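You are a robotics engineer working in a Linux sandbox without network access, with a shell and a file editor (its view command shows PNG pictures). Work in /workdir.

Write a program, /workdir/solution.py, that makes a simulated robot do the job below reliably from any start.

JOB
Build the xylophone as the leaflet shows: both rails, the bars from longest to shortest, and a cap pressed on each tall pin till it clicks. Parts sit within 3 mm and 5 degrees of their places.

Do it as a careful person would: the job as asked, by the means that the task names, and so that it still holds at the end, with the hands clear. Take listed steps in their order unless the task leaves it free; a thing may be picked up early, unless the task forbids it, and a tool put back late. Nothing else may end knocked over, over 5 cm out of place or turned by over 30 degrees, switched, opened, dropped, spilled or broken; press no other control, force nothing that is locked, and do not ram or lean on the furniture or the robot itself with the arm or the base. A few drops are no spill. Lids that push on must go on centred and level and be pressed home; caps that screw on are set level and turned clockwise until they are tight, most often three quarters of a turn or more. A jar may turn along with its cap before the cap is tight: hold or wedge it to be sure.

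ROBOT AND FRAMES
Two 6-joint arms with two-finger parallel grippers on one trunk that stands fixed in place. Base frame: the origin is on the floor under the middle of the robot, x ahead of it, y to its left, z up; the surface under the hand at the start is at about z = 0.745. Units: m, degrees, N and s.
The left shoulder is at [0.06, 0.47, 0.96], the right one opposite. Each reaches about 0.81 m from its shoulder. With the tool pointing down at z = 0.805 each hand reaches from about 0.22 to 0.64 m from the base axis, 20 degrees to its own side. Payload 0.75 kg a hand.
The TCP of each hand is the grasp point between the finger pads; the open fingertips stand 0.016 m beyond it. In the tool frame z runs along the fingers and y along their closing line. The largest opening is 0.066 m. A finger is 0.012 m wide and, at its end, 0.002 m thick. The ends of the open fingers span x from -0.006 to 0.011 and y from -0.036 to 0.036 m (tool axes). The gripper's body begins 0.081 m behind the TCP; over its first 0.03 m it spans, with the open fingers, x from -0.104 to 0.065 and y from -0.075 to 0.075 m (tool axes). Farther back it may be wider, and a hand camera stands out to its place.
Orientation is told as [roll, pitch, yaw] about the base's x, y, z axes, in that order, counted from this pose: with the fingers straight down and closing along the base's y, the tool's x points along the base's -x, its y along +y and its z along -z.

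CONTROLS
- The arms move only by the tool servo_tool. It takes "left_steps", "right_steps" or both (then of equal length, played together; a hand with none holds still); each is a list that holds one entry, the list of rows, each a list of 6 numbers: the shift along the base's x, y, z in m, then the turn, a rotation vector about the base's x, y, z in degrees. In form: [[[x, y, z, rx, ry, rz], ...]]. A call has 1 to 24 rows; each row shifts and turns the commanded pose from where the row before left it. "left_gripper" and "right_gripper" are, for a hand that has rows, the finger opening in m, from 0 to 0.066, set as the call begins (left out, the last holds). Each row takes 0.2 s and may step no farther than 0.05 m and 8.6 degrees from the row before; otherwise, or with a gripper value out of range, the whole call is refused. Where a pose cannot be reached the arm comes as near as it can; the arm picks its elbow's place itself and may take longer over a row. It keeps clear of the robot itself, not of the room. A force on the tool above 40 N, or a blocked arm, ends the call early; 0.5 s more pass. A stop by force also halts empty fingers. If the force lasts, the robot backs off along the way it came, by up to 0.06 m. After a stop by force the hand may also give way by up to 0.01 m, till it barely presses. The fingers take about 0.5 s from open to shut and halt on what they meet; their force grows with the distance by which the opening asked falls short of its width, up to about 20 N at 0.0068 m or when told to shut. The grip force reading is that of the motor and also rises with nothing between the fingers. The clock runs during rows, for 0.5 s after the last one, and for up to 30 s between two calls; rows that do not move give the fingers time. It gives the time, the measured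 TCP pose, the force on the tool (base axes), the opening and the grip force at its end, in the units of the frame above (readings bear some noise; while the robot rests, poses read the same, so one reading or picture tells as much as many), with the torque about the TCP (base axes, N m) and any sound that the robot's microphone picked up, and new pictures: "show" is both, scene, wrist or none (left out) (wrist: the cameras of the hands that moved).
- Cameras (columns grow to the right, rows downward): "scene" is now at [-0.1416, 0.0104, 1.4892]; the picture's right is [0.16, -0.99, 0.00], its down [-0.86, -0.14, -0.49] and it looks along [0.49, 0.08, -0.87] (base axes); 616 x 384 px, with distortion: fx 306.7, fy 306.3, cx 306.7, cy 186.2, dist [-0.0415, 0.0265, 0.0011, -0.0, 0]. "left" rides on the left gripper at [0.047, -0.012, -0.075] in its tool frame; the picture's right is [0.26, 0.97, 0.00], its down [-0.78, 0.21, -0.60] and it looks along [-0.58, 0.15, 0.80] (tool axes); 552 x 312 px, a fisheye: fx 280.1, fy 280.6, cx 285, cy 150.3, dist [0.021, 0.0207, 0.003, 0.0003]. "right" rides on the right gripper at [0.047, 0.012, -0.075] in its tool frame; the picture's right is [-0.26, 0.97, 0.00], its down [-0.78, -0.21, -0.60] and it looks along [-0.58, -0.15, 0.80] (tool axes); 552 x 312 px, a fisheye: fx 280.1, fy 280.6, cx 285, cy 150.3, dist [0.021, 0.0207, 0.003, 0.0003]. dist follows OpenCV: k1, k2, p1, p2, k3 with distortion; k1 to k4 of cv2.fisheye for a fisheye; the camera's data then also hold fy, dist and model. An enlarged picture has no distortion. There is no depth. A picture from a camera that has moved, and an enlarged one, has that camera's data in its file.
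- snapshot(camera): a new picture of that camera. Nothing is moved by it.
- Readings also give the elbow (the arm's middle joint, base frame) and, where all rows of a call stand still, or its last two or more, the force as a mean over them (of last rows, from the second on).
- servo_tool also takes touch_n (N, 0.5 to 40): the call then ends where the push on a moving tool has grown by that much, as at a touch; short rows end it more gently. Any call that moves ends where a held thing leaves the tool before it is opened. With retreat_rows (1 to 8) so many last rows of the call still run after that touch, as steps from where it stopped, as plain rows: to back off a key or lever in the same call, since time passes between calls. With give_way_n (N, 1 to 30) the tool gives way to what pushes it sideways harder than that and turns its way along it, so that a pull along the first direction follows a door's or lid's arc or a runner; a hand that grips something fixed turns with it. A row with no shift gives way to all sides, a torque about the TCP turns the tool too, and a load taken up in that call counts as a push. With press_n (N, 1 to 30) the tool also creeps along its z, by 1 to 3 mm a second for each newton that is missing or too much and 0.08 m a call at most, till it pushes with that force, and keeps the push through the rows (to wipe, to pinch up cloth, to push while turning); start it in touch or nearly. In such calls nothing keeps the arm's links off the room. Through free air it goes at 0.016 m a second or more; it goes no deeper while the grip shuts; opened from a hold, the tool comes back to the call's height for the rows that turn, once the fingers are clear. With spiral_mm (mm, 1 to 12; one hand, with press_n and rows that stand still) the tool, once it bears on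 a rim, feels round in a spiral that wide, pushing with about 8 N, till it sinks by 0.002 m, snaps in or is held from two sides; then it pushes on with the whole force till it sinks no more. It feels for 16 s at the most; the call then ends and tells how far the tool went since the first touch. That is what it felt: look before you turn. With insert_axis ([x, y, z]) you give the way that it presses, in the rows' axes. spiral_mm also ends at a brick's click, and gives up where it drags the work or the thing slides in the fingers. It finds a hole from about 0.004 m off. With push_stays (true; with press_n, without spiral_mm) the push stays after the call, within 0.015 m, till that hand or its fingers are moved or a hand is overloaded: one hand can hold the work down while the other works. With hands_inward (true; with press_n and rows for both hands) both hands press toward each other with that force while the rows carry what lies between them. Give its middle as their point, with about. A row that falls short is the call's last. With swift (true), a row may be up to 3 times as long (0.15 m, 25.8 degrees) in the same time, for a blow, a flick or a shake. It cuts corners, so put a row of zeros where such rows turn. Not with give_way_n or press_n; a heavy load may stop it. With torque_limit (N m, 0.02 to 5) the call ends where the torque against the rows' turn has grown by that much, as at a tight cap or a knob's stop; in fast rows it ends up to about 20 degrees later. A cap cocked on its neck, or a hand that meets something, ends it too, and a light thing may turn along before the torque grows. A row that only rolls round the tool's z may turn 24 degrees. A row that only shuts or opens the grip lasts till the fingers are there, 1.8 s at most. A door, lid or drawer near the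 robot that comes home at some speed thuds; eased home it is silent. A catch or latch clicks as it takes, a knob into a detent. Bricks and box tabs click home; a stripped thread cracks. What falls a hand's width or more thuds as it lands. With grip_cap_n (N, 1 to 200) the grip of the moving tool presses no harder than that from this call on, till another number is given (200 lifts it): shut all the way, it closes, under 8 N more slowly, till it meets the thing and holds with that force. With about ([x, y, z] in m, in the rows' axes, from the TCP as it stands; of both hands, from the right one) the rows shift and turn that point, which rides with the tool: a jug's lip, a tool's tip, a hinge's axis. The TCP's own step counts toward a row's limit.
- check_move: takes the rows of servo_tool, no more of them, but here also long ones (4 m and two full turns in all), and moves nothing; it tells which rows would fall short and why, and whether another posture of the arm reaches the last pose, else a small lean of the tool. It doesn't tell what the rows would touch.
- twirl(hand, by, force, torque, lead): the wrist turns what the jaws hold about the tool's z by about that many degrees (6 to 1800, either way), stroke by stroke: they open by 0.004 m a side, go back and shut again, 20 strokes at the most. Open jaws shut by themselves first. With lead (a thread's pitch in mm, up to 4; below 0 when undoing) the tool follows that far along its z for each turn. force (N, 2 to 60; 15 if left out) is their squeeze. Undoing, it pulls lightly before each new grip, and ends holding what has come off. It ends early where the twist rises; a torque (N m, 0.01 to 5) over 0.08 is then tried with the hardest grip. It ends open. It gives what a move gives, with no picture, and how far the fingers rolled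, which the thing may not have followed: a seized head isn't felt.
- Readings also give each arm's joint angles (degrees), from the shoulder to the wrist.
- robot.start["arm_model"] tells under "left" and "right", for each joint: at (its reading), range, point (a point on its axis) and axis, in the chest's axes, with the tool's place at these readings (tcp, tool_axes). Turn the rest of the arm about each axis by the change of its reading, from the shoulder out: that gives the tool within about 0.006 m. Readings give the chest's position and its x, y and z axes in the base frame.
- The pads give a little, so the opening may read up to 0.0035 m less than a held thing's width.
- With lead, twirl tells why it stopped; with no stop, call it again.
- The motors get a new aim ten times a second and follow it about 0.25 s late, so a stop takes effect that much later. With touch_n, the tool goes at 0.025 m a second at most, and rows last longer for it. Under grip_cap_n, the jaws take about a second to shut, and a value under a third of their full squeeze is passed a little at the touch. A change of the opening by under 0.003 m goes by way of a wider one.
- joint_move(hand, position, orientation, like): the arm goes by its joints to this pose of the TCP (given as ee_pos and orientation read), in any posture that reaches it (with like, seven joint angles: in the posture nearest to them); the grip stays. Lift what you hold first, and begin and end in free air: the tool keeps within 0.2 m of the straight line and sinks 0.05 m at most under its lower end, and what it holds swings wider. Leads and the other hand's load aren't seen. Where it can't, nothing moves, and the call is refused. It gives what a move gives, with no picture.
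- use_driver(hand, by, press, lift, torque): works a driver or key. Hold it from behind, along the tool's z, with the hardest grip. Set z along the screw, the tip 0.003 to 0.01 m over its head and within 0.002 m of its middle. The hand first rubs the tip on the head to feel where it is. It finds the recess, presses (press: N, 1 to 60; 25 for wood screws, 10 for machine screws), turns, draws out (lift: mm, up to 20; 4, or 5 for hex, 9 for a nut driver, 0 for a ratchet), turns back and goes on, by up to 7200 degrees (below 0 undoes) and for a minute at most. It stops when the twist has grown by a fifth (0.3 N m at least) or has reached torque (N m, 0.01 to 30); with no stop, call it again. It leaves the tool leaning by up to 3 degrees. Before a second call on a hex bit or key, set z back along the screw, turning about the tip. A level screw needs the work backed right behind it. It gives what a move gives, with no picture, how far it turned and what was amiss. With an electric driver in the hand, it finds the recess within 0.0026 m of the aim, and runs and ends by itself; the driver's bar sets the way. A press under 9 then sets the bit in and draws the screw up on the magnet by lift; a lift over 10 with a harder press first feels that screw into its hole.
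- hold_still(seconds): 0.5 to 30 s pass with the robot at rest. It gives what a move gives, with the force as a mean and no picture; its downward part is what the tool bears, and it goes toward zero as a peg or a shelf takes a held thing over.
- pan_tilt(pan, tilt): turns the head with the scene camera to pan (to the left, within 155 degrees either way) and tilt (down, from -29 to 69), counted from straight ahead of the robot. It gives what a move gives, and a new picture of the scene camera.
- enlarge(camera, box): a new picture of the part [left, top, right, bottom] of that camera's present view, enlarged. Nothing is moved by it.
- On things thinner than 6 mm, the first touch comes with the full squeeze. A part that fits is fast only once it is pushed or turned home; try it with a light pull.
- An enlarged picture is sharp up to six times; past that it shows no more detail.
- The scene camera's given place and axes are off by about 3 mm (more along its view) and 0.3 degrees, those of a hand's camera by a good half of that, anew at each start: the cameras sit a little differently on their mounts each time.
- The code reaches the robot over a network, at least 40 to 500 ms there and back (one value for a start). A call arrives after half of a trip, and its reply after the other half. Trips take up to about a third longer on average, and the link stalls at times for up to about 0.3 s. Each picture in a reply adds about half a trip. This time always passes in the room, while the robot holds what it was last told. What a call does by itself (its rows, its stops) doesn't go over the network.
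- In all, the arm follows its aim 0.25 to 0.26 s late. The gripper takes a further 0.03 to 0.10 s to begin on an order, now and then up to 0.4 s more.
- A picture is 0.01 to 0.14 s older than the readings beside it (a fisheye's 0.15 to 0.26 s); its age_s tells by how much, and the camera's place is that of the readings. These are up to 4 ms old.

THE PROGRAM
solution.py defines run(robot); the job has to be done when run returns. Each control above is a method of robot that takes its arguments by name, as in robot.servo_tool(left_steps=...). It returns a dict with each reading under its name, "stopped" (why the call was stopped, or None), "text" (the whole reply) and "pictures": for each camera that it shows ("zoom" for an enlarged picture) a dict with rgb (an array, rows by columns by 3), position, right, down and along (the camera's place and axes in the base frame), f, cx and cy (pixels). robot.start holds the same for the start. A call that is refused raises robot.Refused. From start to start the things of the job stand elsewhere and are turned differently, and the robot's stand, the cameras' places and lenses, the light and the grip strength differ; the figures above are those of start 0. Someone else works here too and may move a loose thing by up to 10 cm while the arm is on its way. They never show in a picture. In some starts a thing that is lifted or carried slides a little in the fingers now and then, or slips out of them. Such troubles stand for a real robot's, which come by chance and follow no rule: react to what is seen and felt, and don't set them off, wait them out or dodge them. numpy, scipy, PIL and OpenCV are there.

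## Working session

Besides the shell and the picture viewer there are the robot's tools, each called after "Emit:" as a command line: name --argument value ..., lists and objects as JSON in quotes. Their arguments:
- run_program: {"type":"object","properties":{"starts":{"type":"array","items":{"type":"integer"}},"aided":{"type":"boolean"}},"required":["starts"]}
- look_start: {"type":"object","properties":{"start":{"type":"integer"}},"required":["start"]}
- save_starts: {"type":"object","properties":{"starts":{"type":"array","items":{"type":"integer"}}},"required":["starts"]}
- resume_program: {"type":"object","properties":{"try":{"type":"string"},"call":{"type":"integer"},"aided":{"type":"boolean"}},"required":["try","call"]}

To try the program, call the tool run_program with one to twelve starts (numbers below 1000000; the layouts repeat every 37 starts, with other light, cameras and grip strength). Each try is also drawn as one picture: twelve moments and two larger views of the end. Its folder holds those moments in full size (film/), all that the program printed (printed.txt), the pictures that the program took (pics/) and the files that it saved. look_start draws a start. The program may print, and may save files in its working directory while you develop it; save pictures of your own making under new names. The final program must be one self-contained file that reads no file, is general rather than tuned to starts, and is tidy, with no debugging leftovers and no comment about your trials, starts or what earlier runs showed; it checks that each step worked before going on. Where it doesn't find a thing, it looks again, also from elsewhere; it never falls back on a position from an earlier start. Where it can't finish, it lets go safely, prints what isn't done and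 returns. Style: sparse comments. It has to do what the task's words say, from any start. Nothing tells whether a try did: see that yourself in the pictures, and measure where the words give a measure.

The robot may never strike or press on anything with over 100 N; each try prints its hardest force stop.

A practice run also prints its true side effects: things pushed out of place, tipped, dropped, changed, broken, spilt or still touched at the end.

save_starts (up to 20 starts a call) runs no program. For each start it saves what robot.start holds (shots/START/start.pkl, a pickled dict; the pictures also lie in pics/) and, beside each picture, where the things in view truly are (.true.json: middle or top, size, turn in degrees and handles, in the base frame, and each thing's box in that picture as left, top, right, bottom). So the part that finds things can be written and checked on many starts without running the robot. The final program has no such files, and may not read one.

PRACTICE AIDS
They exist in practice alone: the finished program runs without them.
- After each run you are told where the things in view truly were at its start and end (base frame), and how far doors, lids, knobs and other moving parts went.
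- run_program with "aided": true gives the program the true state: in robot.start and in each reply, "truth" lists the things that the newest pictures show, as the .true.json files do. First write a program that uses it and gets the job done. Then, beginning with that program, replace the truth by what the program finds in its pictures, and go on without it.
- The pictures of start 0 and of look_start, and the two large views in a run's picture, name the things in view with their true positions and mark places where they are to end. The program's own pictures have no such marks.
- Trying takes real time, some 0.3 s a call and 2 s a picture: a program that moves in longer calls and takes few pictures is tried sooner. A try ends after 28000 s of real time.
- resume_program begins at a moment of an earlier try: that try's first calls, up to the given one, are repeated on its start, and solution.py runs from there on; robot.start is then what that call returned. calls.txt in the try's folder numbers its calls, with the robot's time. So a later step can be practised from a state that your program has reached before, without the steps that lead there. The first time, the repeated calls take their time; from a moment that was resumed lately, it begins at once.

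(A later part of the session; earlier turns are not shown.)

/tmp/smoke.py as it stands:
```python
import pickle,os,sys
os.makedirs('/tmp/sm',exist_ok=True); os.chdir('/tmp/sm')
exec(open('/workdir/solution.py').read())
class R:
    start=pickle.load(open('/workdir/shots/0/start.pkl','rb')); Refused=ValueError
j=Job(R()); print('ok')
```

Emit:
run_program --starts '[59,96,61,63,260,262,57,58,60,62,266,273]'

```text
start 59: the program ran to its end; ended at 1080 s after 660 calls; force stops 0; side effects: none; picture: runs/040_start59/film.png
truly, at the start (base frame, m): xylophone base middle [0.585, 0.08, 0.772], turned -90.0 degrees; walnut pin rail middle [0.38, 0.025, 0.776], turned -92.0 degrees; maple pin rail middle [0.468, 0.08, 0.771], turned -90.0 degrees; longest padauk bar middle [0.679, 0.463, 0.762], turned 67.0 degrees; second padauk bar middle [0.531, 0.376, 0.762], turned -90.0 degrees; third padauk bar middle [0.588, 0.373, 0.762], turned -90.0 degrees; fourth padauk bar middle [0.474, 0.369, 0.762], turned -90.0 degrees; fifth padauk bar middle [0.615, -0.269, 0.762], turned -106.0 degrees; sixth padauk bar middle [0.4, -0.239, 0.762], turned 179.0 degrees; seventh padauk bar middle [0.687, -0.131, 0.762], turned 90.0 degrees; shortest padauk bar middle [0.531, -0.194, 0.762], turned -90.0 degrees; pin cap middle [0.415, 0.09, 0.763], turned -109.0 degrees; pin cap middle [0.458, 0.494, 0.752], turned -134.0 degrees; pin cap middle [0.371, -0.349, 0.752], turned 79.0 degrees; pin cap middle [0.428, -0.306, 0.763], turned 142.0 degrees; pin cap middle [0.373, -0.165, 0.763], turned 174.0 degrees
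truly, at the end (base frame, m): xylophone base middle [0.584, 0.084, 0.772], turned -80.0 degrees; walnut pin rail middle [0.543, 0.077, 0.794], turned -77.0 degrees; maple pin rail middle [0.624, 0.091, 0.789], turned -83.0 degrees; longest padauk bar middle [0.557, 0.228, 0.8], turned 10.0 degrees; second padauk bar middle [0.564, 0.187, 0.8], turned 10.0 degrees; third padauk bar middle [0.572, 0.146, 0.8], turned 10.0 degrees; fourth padauk bar middle [0.579, 0.105, 0.8], turned 10.0 degrees; fifth padauk bar middle [0.587, 0.063, 0.8], turned -170.0 degrees; sixth padauk bar middle [0.594, 0.022, 0.8], turned 10.0 degrees; seventh padauk bar middle [0.602, -0.019, 0.8], turned 10.0 degrees; shortest padauk bar middle [0.609, -0.06, 0.8], turned -170.0 degrees; pin cap middle [0.538, 0.098, 0.813], turned -147.0 degrees; pin cap middle [0.528, 0.139, 0.813], turned -137.0 degrees; pin cap middle [0.509, 0.221, 0.813], turned -76.0 degrees; pin cap middle [0.519, 0.18, 0.813], turned 0.0 degrees; pin cap middle [0.576, -0.066, 0.813], turned 21.0 degrees
Looking again: the maple rail is not seen in the fingers
The xylophone is built.

start 96: the program ran to its end; ended at 1331 s after 664 calls; force stops 0; side effects: none; picture: runs/040_start96/film.png
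truly, at the start (base frame, m): xylophone base middle [0.585, 0.08, 0.772], turned -90.0 degrees; walnut pin rail middle [0.38, 0.025, 0.776], turned -92.0 degrees; maple pin rail middle [0.468, 0.08, 0.771], turned -90.0 degrees; longest padauk bar middle [0.679, 0.463, 0.762], turned 67.0 degrees; second padauk bar middle [0.531, 0.376, 0.762], turned -90.0 degrees; third padauk bar middle [0.588, 0.373, 0.762], turned -90.0 degrees; fourth padauk bar middle [0.474, 0.369, 0.762], turned -90.0 degrees; fifth padauk bar middle [0.615, -0.269, 0.762], turned -106.0 degrees; sixth padauk bar middle [0.4, -0.239, 0.762], turned 179.0 degrees; seventh padauk bar middle [0.687, -0.131, 0.762], turned 90.0 degrees; shortest padauk bar middle [0.531, -0.194, 0.762], turned -90.0 degrees; pin cap middle [0.415, 0.09, 0.763], turned -109.0 degrees; pin cap middle [0.488, 0.472, 0.763], turned -99.0 degrees; pin cap middle [0.458, 0.494, 0.752], turned -134.0 degrees; pin cap middle [0.371, -0.349, 0.752], turned 79.0 degrees; pin cap middle [0.428, -0.306, 0.763], turned 142.0 degrees
truly, at the end (base frame, m): xylophone base middle [0.563, 0.083, 0.772], turned -84.0 degrees; walnut pin rail middle [0.522, 0.079, 0.794], turned -81.0 degrees; maple pin rail middle [0.604, 0.086, 0.789], turned -87.0 degrees; longest padauk bar middle [0.547, 0.228, 0.8], turned 5.0 degrees; second padauk bar middle [0.551, 0.186, 0.8], turned 5.0 degrees; third padauk bar middle [0.556, 0.145, 0.8], turned 5.0 degrees; fourth padauk bar middle [0.56, 0.103, 0.8], turned 6.0 degrees; fifth padauk bar middle [0.564, 0.062, 0.8], turned 6.0 degrees; sixth padauk bar middle [0.568, 0.02, 0.8], turned 5.0 degrees; seventh padauk bar middle [0.573, -0.022, 0.8], turned 5.0 degrees; shortest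 padauk bar middle [0.577, -0.064, 0.8], turned -175.0 degrees; pin cap middle [0.499, 0.224, 0.813], turned -124.0 degrees; pin cap middle [0.518, 0.1, 0.813], turned -104.0 degrees; pin cap middle [0.506, 0.183, 0.813], turned -74.0 degrees; pin cap middle [0.512, 0.141, 0.813], turned -148.0 degrees; pin cap middle [0.544, -0.067, 0.813], turned 32.0 degrees
Looking again: the fingers are stopped on their way down
The xylophone is built.

start 61: the program ran to its end; ended at 1325 s after 766 calls; force stops 1, the hardest at 40 N; side effects: none; picture: runs/040_start61/film.png
truly, at the start (base frame, m): xylophone base middle [0.535, -0.02, 0.772], turned -90.0 degrees; walnut pin rail middle [0.365, -0.02, 0.776], turned -90.0 degrees; maple pin rail middle [0.302, -0.095, 0.771], turned -95.0 degrees; longest padauk bar middle [0.613, 0.361, 0.762], turned 103.0 degrees; second padauk bar middle [0.481, 0.276, 0.762], turned -90.0 degrees; third padauk bar middle [0.373, 0.409, 0.751], turned 179.0 degrees; fourth padauk bar middle [0.424, 0.269, 0.762], turned -90.0 degrees; fifth padauk bar middle [0.538, -0.305, 0.762], turned -90.0 degrees; sixth padauk bar middle [0.424, -0.302, 0.762], turned -90.0 degrees; seventh padauk bar middle [0.595, -0.298, 0.762], turned -90.0 degrees; shortest padauk bar middle [0.357, -0.428, 0.76], turned -21.0 degrees; pin cap middle [0.409, -0.034, 0.763], turned -31.0 degrees; pin cap middle [0.334, 0.165, 0.763], turned -54.0 degrees; pin cap middle [0.526, 0.353, 0.763], turned -157.0 degrees; pin cap middle [0.525, 0.272, 0.763], turned 171.0 degrees; pin cap middle [0.287, -0.288, 0.752], turned -96.0 degrees
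truly, at the end (base frame, m): xylophone base middle [0.534, -0.02, 0.772], turned -90.0 degrees; walnut pin rail middle [0.492, -0.021, 0.794], turned -88.0 degrees; maple pin rail middle [0.575, -0.021, 0.789], turned -93.0 degrees; longest padauk bar middle [0.535, 0.127, 0.8], turned 179.0 degrees; second padauk bar middle [0.534, 0.084, 0.8], turned -1.0 degrees; third padauk bar middle [0.534, 0.042, 0.8], turned 0.0 degrees; fourth padauk bar middle [0.534, 0.0, 0.8], turned 0.0 degrees; fifth padauk bar middle [0.533, -0.041, 0.8], turned 180.0 degrees; sixth padauk bar middle [0.533, -0.084, 0.8], turned 180.0 degrees; seventh padauk bar middle [0.533, -0.126, 0.8], turned 180.0 degrees; shortest padauk bar middle [0.533, -0.167, 0.8], turned 180.0 degrees; pin cap middle [0.498, -0.168, 0.813], turned -21.0 degrees; pin cap middle [0.489, 0.042, 0.813], turned -102.0 degrees; pin cap middle [0.486, 0.126, 0.813], turned 173.0 degrees; pin cap middle [0.488, 0.084, 0.813], turned 150.0 degrees; pin cap middle [0.647, -0.128, 0.752], turned -28.0 degrees
Looking again: the fingers are stopped on their way down
Looking again: the next part is not found or not in reach
Looking again: the next part is not found or not in reach
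Looking again: the next part is not found or not in reach
Looking again: the next part is not found or not in reach
Looking again: the next part is not found or not in reach
Not fitted: 1 of the caps

start 63: the program ran to its end; ended at 971 s after 650 calls; force stops 0; side effects: none; picture: runs/040_start63/film.png
truly, at the start (base frame, m): xylophone base middle [0.535, -0.02, 0.772], turned -90.0 degrees; walnut pin rail middle [0.365, -0.065, 0.776], turned -97.0 degrees; maple pin rail middle [0.435, -0.007, 0.771], turned 88.0 degrees; longest padauk bar middle [0.595, 0.28, 0.762], turned -90.0 degrees; second padauk bar middle [0.315, 0.265, 0.762], turned -83.0 degrees; third padauk bar middle [0.538, 0.273, 0.762], turned -90.0 degrees; fourth padauk bar middle [0.437, 0.303, 0.762], turned -150.0 degrees; fifth padauk bar middle [0.574, -0.362, 0.762], turned 163.0 degrees; sixth padauk bar middle [0.424, -0.302, 0.762], turned -90.0 degrees; seventh padauk bar middle [0.695, -0.293, 0.757], turned -178.0 degrees; shortest padauk bar middle [0.352, -0.446, 0.751], turned -10.0 degrees; pin cap middle [0.493, 0.2, 0.763], turned -26.0 degrees; pin cap middle [0.305, 0.068, 0.763], turned 17.0 degrees; pin cap middle [0.292, 0.107, 0.752], turned -82.0 degrees; pin cap middle [0.361, 0.165, 0.763], turned -80.0 degrees; pin cap middle [0.485, -0.289, 0.763], turned -133.0 degrees
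truly, at the end (base frame, m): xylophone base middle [0.568, -0.022, 0.772], turned -100.0 degrees; walnut pin rail middle [0.526, -0.014, 0.794], turned -97.0 degrees; maple pin rail middle [0.609, -0.029, 0.789], turned 77.0 degrees; longest padauk bar middle [0.593, 0.122, 0.8], turned -11.0 degrees; second padauk bar middle [0.586, 0.081, 0.8], turned 170.0 degrees; third padauk bar middle [0.578, 0.04, 0.8], turned -10.0 degrees; fourth padauk bar middle [0.571, -0.002, 0.8], turned -10.0 degrees; fifth padauk bar middle [0.563, -0.042, 0.8], turned 170.0 degrees; sixth padauk bar middle [0.556, -0.083, 0.8], turned -10.0 degrees; seventh padauk bar middle [0.549, -0.125, 0.8], turned 170.0 degrees; shortest padauk bar middle [0.541, -0.167, 0.8], turned 170.0 degrees; pin cap middle [0.54, 0.09, 0.813], turned -44.0 degrees; pin cap middle [0.545, 0.132, 0.813], turned 147.0 degrees; pin cap middle [0.529, 0.007, 0.813], turned -81.0 degrees; pin cap middle [0.535, 0.048, 0.813], turned 70.0 degrees; pin cap middle [0.518, -0.077, 0.813], turned -84.0 degrees
Looking again: the maple rail is not seen in the fingers
Looking again: bar 4 is not where it was
Looking again: the part slipped out of the fingers
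The xylophone is built.

start 260: the program ran to its end; ended at 562 s after 198 calls; force stops 0; side effects: none; picture: runs/040_start260/film.png
truly, at the start (base frame, m): xylophone base middle [0.585, 0.13, 0.772], turned -90.0 degrees; walnut pin rail middle [0.419, 0.101, 0.776], turned -86.0 degrees; maple pin rail middle [0.324, 0.131, 0.754], turned -89.0 degrees; longest padauk bar middle [0.665, 0.426, 0.762], turned 77.0 degrees; second padauk bar middle [0.531, 0.426, 0.762], turned -90.0 degrees; third padauk bar middle [0.588, 0.423, 0.762], turned -90.0 degrees; fourth padauk bar middle [0.44, 0.542, 0.76], turned 122.0 degrees; fifth padauk bar middle [0.599, -0.173, 0.762], turned 97.0 degrees; sixth padauk bar middle [0.474, -0.152, 0.762], turned -90.0 degrees; seventh padauk bar middle [0.652, -0.169, 0.762], turned -94.0 degrees; shortest padauk bar middle [0.531, -0.144, 0.762], turned -90.0 degrees; pin cap middle [0.718, 0.224, 0.752], turned 91.0 degrees; pin cap middle [0.433, 0.309, 0.763], turned 11.0 degrees; pin cap middle [0.367, 0.529, 0.763], turned 28.0 degrees; pin cap middle [0.515, -0.291, 0.752], turned 47.0 degrees; pin cap middle [0.423, -0.194, 0.763], turned -26.0 degrees
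truly, at the end (base frame, m): xylophone base middle [0.563, 0.134, 0.772], turned -84.0 degrees; walnut pin rail middle [0.419, 0.101, 0.776], turned -86.0 degrees; maple pin rail middle [0.332, 0.126, 0.754], turned -89.0 degrees; longest padauk bar middle [0.665, 0.426, 0.762], turned 77.0 degrees; second padauk bar middle [0.531, 0.426, 0.762], turned -90.0 degrees; third padauk bar middle [0.588, 0.423, 0.762], turned -90.0 degrees; fourth padauk bar middle [0.44, 0.542, 0.76], turned 122.0 degrees; fifth padauk bar middle [0.599, -0.173, 0.762], turned 97.0 degrees; sixth padauk bar middle [0.474, -0.151, 0.762], turned -90.0 degrees; seventh padauk bar middle [0.652, -0.169, 0.762], turned -94.0 degrees; shortest padauk bar middle [0.531, -0.144, 0.762], turned -90.0 degrees; pin cap middle [0.464, 0.127, 0.763], turned -31.0 degrees; pin cap middle [0.433, 0.309, 0.763], turned 11.0 degrees; pin cap middle [0.367, 0.529, 0.763], turned 28.0 degrees; pin cap middle [0.527, 0.549, 0.752], turned 84.0 degrees; pin cap middle [0.515, -0.291, 0.752], turned 47.0 degrees
Looking again: the fingers are stopped on their way down
Looking again: the fingers are stopped on their way down
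Looking again: the fingers are stopped on their way down
Looking again: the fingers are stopped on their way down
Looking again: the fingers are stopped on their way down
Looking again: the fingers are stopped on their way down
Looking again: the fingers are stopped on their way down
Not fitted: the maple rail, the walnut rail, bar 1, bar 2, bar 3, bar 4, bar 5, bar 6, bar 7, bar 8, 8 of the caps

start 262: the program ran to its end; ended at 1160 s after 649 calls; force stops 0; side effects: none; picture: runs/040_start262/film.png
truly, at the start (base frame, m): xylophone base middle [0.592, 0.022, 0.772], turned -91.0 degrees; walnut pin rail middle [0.422, 0.025, 0.776], turned -91.0 degrees; maple pin rail middle [0.475, 0.024, 0.771], turned -91.0 degrees; longest padauk bar middle [0.378, 0.38, 0.762], turned -109.0 degrees; second padauk bar middle [0.543, 0.32, 0.762], turned -91.0 degrees; third padauk bar middle [0.598, 0.363, 0.762], turned 88.0 degrees; fourth padauk bar middle [0.485, 0.313, 0.762], turned -91.0 degrees; fifth padauk bar middle [0.376, -0.354, 0.762], turned 104.0 degrees; sixth padauk bar middle [0.585, -0.388, 0.759], turned -11.0 degrees; seventh padauk bar middle [0.717, -0.258, 0.759], turned 17.0 degrees; shortest padauk bar middle [0.523, -0.271, 0.762], turned 118.0 degrees; pin cap middle [0.339, -0.045, 0.752], turned 1.0 degrees; pin cap middle [0.506, 0.414, 0.763], turned 164.0 degrees; pin cap middle [0.699, 0.284, 0.763], turned 27.0 degrees; pin cap middle [0.376, 0.112, 0.763], turned 21.0 degrees; pin cap middle [0.445, -0.256, 0.763], turned 97.0 degrees
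truly, at the end (base frame, m): xylophone base middle [0.567, 0.025, 0.772], turned -86.0 degrees; walnut pin rail middle [0.525, 0.022, 0.794], turned -83.0 degrees; maple pin rail middle [0.607, 0.028, 0.789], turned -89.0 degrees; longest padauk bar middle [0.555, 0.171, 0.8], turned -176.0 degrees; second padauk bar middle [0.558, 0.129, 0.8], turned 4.0 degrees; third padauk bar middle [0.561, 0.088, 0.8], turned -176.0 degrees; fourth padauk bar middle [0.564, 0.046, 0.8], turned 4.0 degrees; fifth padauk bar middle [0.567, 0.004, 0.8], turned 4.0 degrees; sixth padauk bar middle [0.57, -0.038, 0.8], turned 4.0 degrees; seventh padauk bar middle [0.573, -0.081, 0.8], turned 4.0 degrees; shortest padauk bar middle [0.577, -0.122, 0.8], turned 4.0 degrees; pin cap middle [0.522, 0.043, 0.813], turned -23.0 degrees; pin cap middle [0.507, 0.168, 0.813], turned 155.0 degrees; pin cap middle [0.512, 0.126, 0.813], turned -49.0 degrees; pin cap middle [0.517, 0.085, 0.813], turned 46.0 degrees; pin cap middle [0.538, -0.082, 0.813], turned 31.0 degrees
Looking again: the part slipped out of the fingers
The xylophone is built.

start 57: the program ran to its end; ended at 1004 s after 636 calls; force stops 0; side effects: none; picture: runs/040_start57/film.png
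truly, at the start (base frame, m): xylophone base middle [0.537, 0.068, 0.772], turned -90.0 degrees; walnut pin rail middle [0.367, 0.068, 0.776], turned -90.0 degrees; maple pin rail middle [0.42, 0.068, 0.771], turned -90.0 degrees; longest padauk bar middle [0.631, 0.436, 0.762], turned -94.0 degrees; second padauk bar middle [0.484, 0.364, 0.762], turned -90.0 degrees; third padauk bar middle [0.541, 0.36, 0.762], turned -90.0 degrees; fourth padauk bar middle [0.426, 0.43, 0.762], turned -97.0 degrees; fifth padauk bar middle [0.308, -0.261, 0.762], turned 107.0 degrees; sixth padauk bar middle [0.475, -0.334, 0.762], turned 24.0 degrees; seventh padauk bar middle [0.642, -0.266, 0.762], turned 36.0 degrees; shortest padauk bar middle [0.513, -0.197, 0.762], turned -103.0 degrees; pin cap middle [0.269, 0.091, 0.752], turned -91.0 degrees; pin cap middle [0.286, 0.34, 0.752], turned -2.0 degrees; pin cap middle [0.347, 0.496, 0.752], turned 131.0 degrees; pin cap middle [0.328, 0.382, 0.763], turned -112.0 degrees; pin cap middle [0.635, -0.044, 0.763], turned 106.0 degrees
truly, at the end (base frame, m): xylophone base middle [0.536, 0.067, 0.772], turned -90.0 degrees; walnut pin rail middle [0.495, 0.068, 0.794], turned -87.0 degrees; maple pin rail middle [0.578, 0.067, 0.789], turned -93.0 degrees; longest padauk bar middle [0.536, 0.214, 0.8], turned 180.0 degrees; second padauk bar middle [0.537, 0.172, 0.8], turned 179.0 degrees; third padauk bar middle [0.537, 0.13, 0.8], turned 179.0 degrees; fourth padauk bar middle [0.536, 0.088, 0.8], turned 179.0 degrees; fifth padauk bar middle [0.537, 0.047, 0.8], turned -2.0 degrees; sixth padauk bar middle [0.536, 0.005, 0.8], turned -1.0 degrees; seventh padauk bar middle [0.536, -0.037, 0.8], turned 0.0 degrees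; shortest padauk bar middle [0.536, -0.079, 0.8], turned 180.0 degrees; pin cap middle [0.496, 0.047, 0.813], turned -34.0 degrees; pin cap middle [0.494, 0.089, 0.813], turned -173.0 degrees; pin cap middle [0.49, 0.173, 0.813], turned 57.0 degrees; pin cap middle [0.492, 0.131, 0.813], turned -163.0 degrees; pin cap middle [0.488, 0.215, 0.813], turned 106.0 degrees
The xylophone is built.

start 58: the program ran to its end; ended at 994 s after 602 calls; force stops 0; side effects: none; picture: runs/040_start58/film.png
truly, at the start (base frame, m): xylophone base middle [0.535, -0.02, 0.772], turned -90.0 degrees; walnut pin rail middle [0.365, -0.02, 0.776], turned -90.0 degrees; maple pin rail middle [0.418, -0.02, 0.771], turned -90.0 degrees; longest padauk bar middle [0.595, 0.28, 0.762], turned -90.0 degrees; second padauk bar middle [0.44, 0.341, 0.762], turned 60.0 degrees; third padauk bar middle [0.538, 0.273, 0.762], turned -90.0 degrees; fourth padauk bar middle [0.308, 0.174, 0.762], turned -80.0 degrees; fifth padauk bar middle [0.614, -0.367, 0.762], turned -107.0 degrees; sixth padauk bar middle [0.442, -0.455, 0.751], turned -177.0 degrees; seventh padauk bar middle [0.674, -0.264, 0.758], turned 180.0 degrees; shortest padauk bar middle [0.336, -0.324, 0.762], turned 100.0 degrees; pin cap middle [0.459, 0.2, 0.763], turned 60.0 degrees; pin cap middle [0.301, 0.299, 0.763], turned 54.0 degrees; pin cap middle [0.325, 0.335, 0.763], turned -121.0 degrees; pin cap middle [0.654, 0.366, 0.752], turned -89.0 degrees; pin cap middle [0.387, -0.29, 0.763], turned -151.0 degrees
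truly, at the end (base frame, m): xylophone base middle [0.534, -0.02, 0.772], turned -90.0 degrees; walnut pin rail middle [0.493, -0.02, 0.794], turned -87.0 degrees; maple pin rail middle [0.576, -0.021, 0.789], turned -93.0 degrees; longest padauk bar middle [0.534, 0.127, 0.8], turned 0.0 degrees; second padauk bar middle [0.534, 0.085, 0.8], turned 0.0 degrees; third padauk bar middle [0.534, 0.043, 0.8], turned 0.0 degrees; fourth padauk bar middle [0.534, 0.001, 0.8], turned 180.0 degrees; fifth padauk bar middle [0.534, -0.04, 0.8], turned 180.0 degrees; sixth padauk bar middle [0.534, -0.083, 0.8], turned -1.0 degrees; seventh padauk bar middle [0.534, -0.125, 0.8], turned 179.0 degrees; shortest padauk bar middle [0.534, -0.167, 0.8], turned 0.0 degrees; pin cap middle [0.486, 0.127, 0.813], turned 61.0 degrees; pin cap middle [0.49, 0.043, 0.813], turned -26.0 degrees; pin cap middle [0.488, 0.085, 0.813], turned 179.0 degrees; pin cap middle [0.492, 0.001, 0.813], turned -12.0 degrees; pin cap middle [0.498, -0.125, 0.813], turned 140.0 degrees
The xylophone is built.

start 60: the program ran to its end; ended at 910 s after 574 calls; force stops 0; side effects: none; picture: runs/040_start60/film.png
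truly, at the start (base frame, m): xylophone base middle [0.535, -0.02, 0.772], turned -90.0 degrees; walnut pin rail middle [0.365, -0.02, 0.776], turned -90.0 degrees; maple pin rail middle [0.418, -0.02, 0.771], turned -90.0 degrees; longest padauk bar middle [0.61, 0.33, 0.762], turned 93.0 degrees; second padauk bar middle [0.481, 0.276, 0.762], turned -90.0 degrees; third padauk bar middle [0.538, 0.273, 0.762], turned -90.0 degrees; fourth padauk bar middle [0.424, 0.269, 0.762], turned -90.0 degrees; fifth padauk bar middle [0.308, -0.28, 0.762], turned -92.0 degrees; sixth padauk bar middle [0.424, -0.302, 0.762], turned -90.0 degrees; seventh padauk bar middle [0.625, -0.331, 0.762], turned 95.0 degrees; shortest padauk bar middle [0.461, -0.453, 0.751], turned -3.0 degrees; pin cap middle [0.33, 0.071, 0.763], turned 110.0 degrees; pin cap middle [0.379, 0.168, 0.763], turned -132.0 degrees; pin cap middle [0.347, 0.172, 0.763], turned 164.0 degrees; pin cap middle [0.636, -0.153, 0.763], turned -142.0 degrees; pin cap middle [0.353, -0.432, 0.752], turned -123.0 degrees
truly, at the end (base frame, m): xylophone base middle [0.535, -0.02, 0.772], turned -90.0 degrees; walnut pin rail middle [0.493, -0.019, 0.794], turned -87.0 degrees; maple pin rail middle [0.576, -0.02, 0.789], turned -93.0 degrees; longest padauk bar middle [0.534, 0.128, 0.8], turned -180.0 degrees; second padauk bar middle [0.534, 0.085, 0.8], turned 0.0 degrees; third padauk bar middle [0.534, 0.043, 0.8], turned -1.0 degrees; fourth padauk bar middle [0.534, 0.002, 0.8], turned 0.0 degrees; fifth padauk bar middle [0.534, -0.041, 0.8], turned 180.0 degrees; sixth padauk bar middle [0.534, -0.083, 0.8], turned -180.0 degrees; seventh padauk bar middle [0.534, -0.124, 0.8], turned 0.0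 degrees; shortest padauk bar middle [0.534, -0.167, 0.8], turned 180.0 degrees; pin cap middle [0.492, 0.002, 0.813], turned -30.0 degrees; pin cap middle [0.49, 0.044, 0.813], turned -132.0 degrees; pin cap middle [0.486, 0.128, 0.813], turned 106.0 degrees; pin cap middle [0.488, 0.086, 0.813], turned 124.0 degrees; pin cap middle [0.494, -0.04, 0.813], turned 6.0 degrees
The xylophone is built.

start 62: the program ran to its end; ended at 1096 s after 680 calls; force stops 0; side effects: none; picture: runs/040_start62/film.png
truly, at the start (base frame, m): xylophone base middle [0.535, 0.13, 0.772], turned -90.0 degrees; walnut pin rail middle [0.373, 0.115, 0.776], turned 94.0 degrees; maple pin rail middle [0.418, 0.13, 0.771], turned -90.0 degrees; longest padauk bar middle [0.595, 0.43, 0.762], turned -90.0 degrees; second padauk bar middle [0.481, 0.426, 0.762], turned -90.0 degrees; third padauk bar middle [0.546, 0.463, 0.762], turned -83.0 degrees; fourth padauk bar middle [0.361, 0.455, 0.762], turned -179.0 degrees; fifth padauk bar middle [0.538, -0.155, 0.762], turned -90.0 degrees; sixth padauk bar middle [0.385, -0.134, 0.762], turned -13.0 degrees; seventh padauk bar middle [0.627, -0.155, 0.762], turned -85.0 degrees; shortest padauk bar middle [0.303, -0.011, 0.762], turned -92.0 degrees; pin cap middle [0.322, 0.228, 0.763], turned -99.0 degrees; pin cap middle [0.291, 0.226, 0.752], turned -82.0 degrees; pin cap middle [0.32, 0.17, 0.763], turned -132.0 degrees; pin cap middle [0.291, 0.394, 0.752], turned -165.0 degrees; pin cap middle [0.479, -0.187, 0.763], turned 78.0 degrees
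truly, at the end (base frame, m): xylophone base middle [0.535, 0.13, 0.772], turned -90.0 degrees; walnut pin rail middle [0.493, 0.129, 0.794], turned 93.0 degrees; maple pin rail middle [0.576, 0.13, 0.789], turned 87.0 degrees; longest padauk bar middle [0.535, 0.277, 0.8], turned 0.0 degrees; second padauk bar middle [0.535, 0.235, 0.8], turned 0.0 degrees; third padauk bar middle [0.535, 0.192, 0.8], turned 0.0 degrees; fourth padauk bar middle [0.535, 0.15, 0.8], turned 0.0 degrees; fifth padauk bar middle [0.535, 0.109, 0.8], turned -180.0 degrees; sixth padauk bar middle [0.535, 0.067, 0.8], turned -180.0 degrees; seventh padauk bar middle [0.535, 0.025, 0.8], turned -180.0 degrees; shortest padauk bar middle [0.535, -0.018, 0.8], turned -180.0 degrees; pin cap middle [0.49, 0.192, 0.813], turned -76.0 degrees; pin cap middle [0.492, 0.15, 0.813], turned 166.0 degrees; pin cap middle [0.494, 0.108, 0.813], turned -172.0 degrees; pin cap middle [0.488, 0.234, 0.813], turned 106.0 degrees; pin cap middle [0.496, 0.066, 0.813], turned 117.0 degrees
Looking again: the part slipped out of the fingers
Looking again: the walnut rail is not where it was
The xylophone is built.

start 266: the program ran to its end; ended at 907 s after 502 calls; force stops 0; side effects: none; picture: runs/040_start266/film.png
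truly, at the start (base frame, m): xylophone base middle [0.531, 0.005, 0.772], turned -89.0 degrees; walnut pin rail middle [0.361, 0.001, 0.776], turned -89.0 degrees; maple pin rail middle [0.414, 0.002, 0.771], turned -89.0 degrees; longest padauk bar middle [0.56, 0.252, 0.762], turned 4.0 degrees; second padauk bar middle [0.489, 0.381, 0.762], turned -75.0 degrees; third padauk bar middle [0.355, 0.404, 0.762], turned -100.0 degrees; fourth padauk bar middle [0.413, 0.291, 0.762], turned -89.0 degrees; fifth padauk bar middle [0.535, -0.336, 0.762], turned -91.0 degrees; sixth padauk bar middle [0.426, -0.28, 0.762], turned -89.0 degrees; seventh padauk bar middle [0.597, -0.272, 0.762], turned -89.0 degrees; shortest padauk bar middle [0.294, -0.314, 0.757], turned -89.0 degrees; pin cap middle [0.625, 0.074, 0.763], turned -36.0 degrees; pin cap middle [0.314, -0.036, 0.763], turned 32.0 degrees; pin cap middle [0.29, 0.449, 0.752], turned -42.0 degrees; pin cap middle [0.278, 0.34, 0.752], turned -21.0 degrees; pin cap middle [0.484, -0.361, 0.763], turned -96.0 degrees
truly, at the end (base frame, m): xylophone base middle [0.531, 0.005, 0.772], turned -89.0 degrees; walnut pin rail middle [0.49, 0.004, 0.794], turned -86.0 degrees; maple pin rail middle [0.573, 0.005, 0.789], turned -91.0 degrees; longest padauk bar middle [0.528, 0.152, 0.8], turned 1.0 degrees; second padauk bar middle [0.528, 0.11, 0.8], turned -178.0 degrees; third padauk bar middle [0.53, 0.067, 0.8], turned -179.0 degrees; fourth padauk bar middle [0.53, 0.026, 0.8], turned 1.0 degrees; fifth padauk bar middle [0.532, -0.016, 0.8], turned -179.0 degrees; sixth padauk bar middle [0.533, -0.058, 0.8], turned -179.0 degrees; seventh padauk bar middle [0.534, -0.1, 0.8], turned -179.0 degrees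; shortest padauk bar middle [0.294, -0.314, 0.757], turned -89.0 degrees; pin cap middle [0.314, 0.03, 0.763], turned -116.0 degrees; pin cap middle [0.314, -0.036, 0.763], turned 32.0 degrees; pin cap middle [0.29, 0.449, 0.752], turned -42.0 degrees; pin cap middle [0.278, 0.34, 0.752], turned -21.0 degrees; pin cap middle [0.484, -0.361, 0.763], turned -96.0 degrees
Looking again: the right arm does not get there
Looking again: the right arm does not get there
Looking again: the right arm does not get there
Looking again: the right arm does not get there
Looking again: the right arm does not get there
Looking again: the right arm does not get there
Looking again: the right arm does not get there
Looking again: the right arm does not get there
Not fitted: bar 8, 8 of the caps

start 273: the program ran to its end; ended at 1118 s after 639 calls; force stops 0; side effects: none; picture: runs/040_start273/film.png
truly, at the start (base frame, m): xylophone base middle [0.535, -0.02, 0.772], turned -90.0 degrees; walnut pin rail middle [0.365, -0.02, 0.776], turned -90.0 degrees; maple pin rail middle [0.418, -0.02, 0.771], turned -90.0 degrees; longest padauk bar middle [0.622, 0.311, 0.762], turned 103.0 degrees; second padauk bar middle [0.481, 0.276, 0.762], turned -90.0 degrees; third padauk bar middle [0.538, 0.273, 0.762], turned -90.0 degrees; fourth padauk bar middle [0.43, 0.317, 0.762], turned 82.0 degrees; fifth padauk bar middle [0.385, -0.438, 0.758], turned 11.0 degrees; sixth padauk bar middle [0.305, -0.305, 0.762], turned 76.0 degrees; seventh padauk bar middle [0.627, -0.327, 0.762], turned 38.0 degrees; shortest padauk bar middle [0.468, -0.335, 0.762], turned -117.0 degrees; pin cap middle [0.301, 0.14, 0.763], turned 123.0 degrees; pin cap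 middle [0.637, 0.199, 0.763], turned -70.0 degrees; pin cap middle [0.309, 0.375, 0.763], turned -180.0 degrees; pin cap middle [0.327, 0.175, 0.763], turned -101.0 degrees; pin cap middle [0.628, -0.242, 0.763], turned -171.0 degrees
truly, at the end (base frame, m): xylophone base middle [0.534, -0.02, 0.772], turned -90.0 degrees; walnut pin rail middle [0.492, -0.02, 0.794], turned -87.0 degrees; maple pin rail middle [0.575, -0.021, 0.789], turned -93.0 degrees; longest padauk bar middle [0.534, 0.126, 0.8], turned 179.0 degrees; second padauk bar middle [0.534, 0.084, 0.8], turned 0.0 degrees; third padauk bar middle [0.534, 0.043, 0.8], turned 0.0 degrees; fourth padauk bar middle [0.534, 0.001, 0.8], turned 0.0 degrees; fifth padauk bar middle [0.534, -0.042, 0.8], turned 180.0 degrees; sixth padauk bar middle [0.533, -0.083, 0.8], turned 180.0 degrees; seventh padauk bar middle [0.533, -0.126, 0.8], turned 0.0 degrees; shortest padauk bar middle [0.533, -0.167, 0.8], turned 180.0 degrees; pin cap middle [0.489, 0.043, 0.813], turned 62.0 degrees; pin cap middle [0.493, -0.041, 0.813], turned -110.0 degrees; pin cap middle [0.486, 0.127, 0.813], turned 120.0 degrees; pin cap middle [0.487, 0.085, 0.813], turned -151.0 degrees; pin cap middle [0.497, -0.126, 0.813], turned -116.0 degrees
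Looking again: a cap is not where it was
Looking again: the next part is not found or not in reach
The xylophone is built.
```

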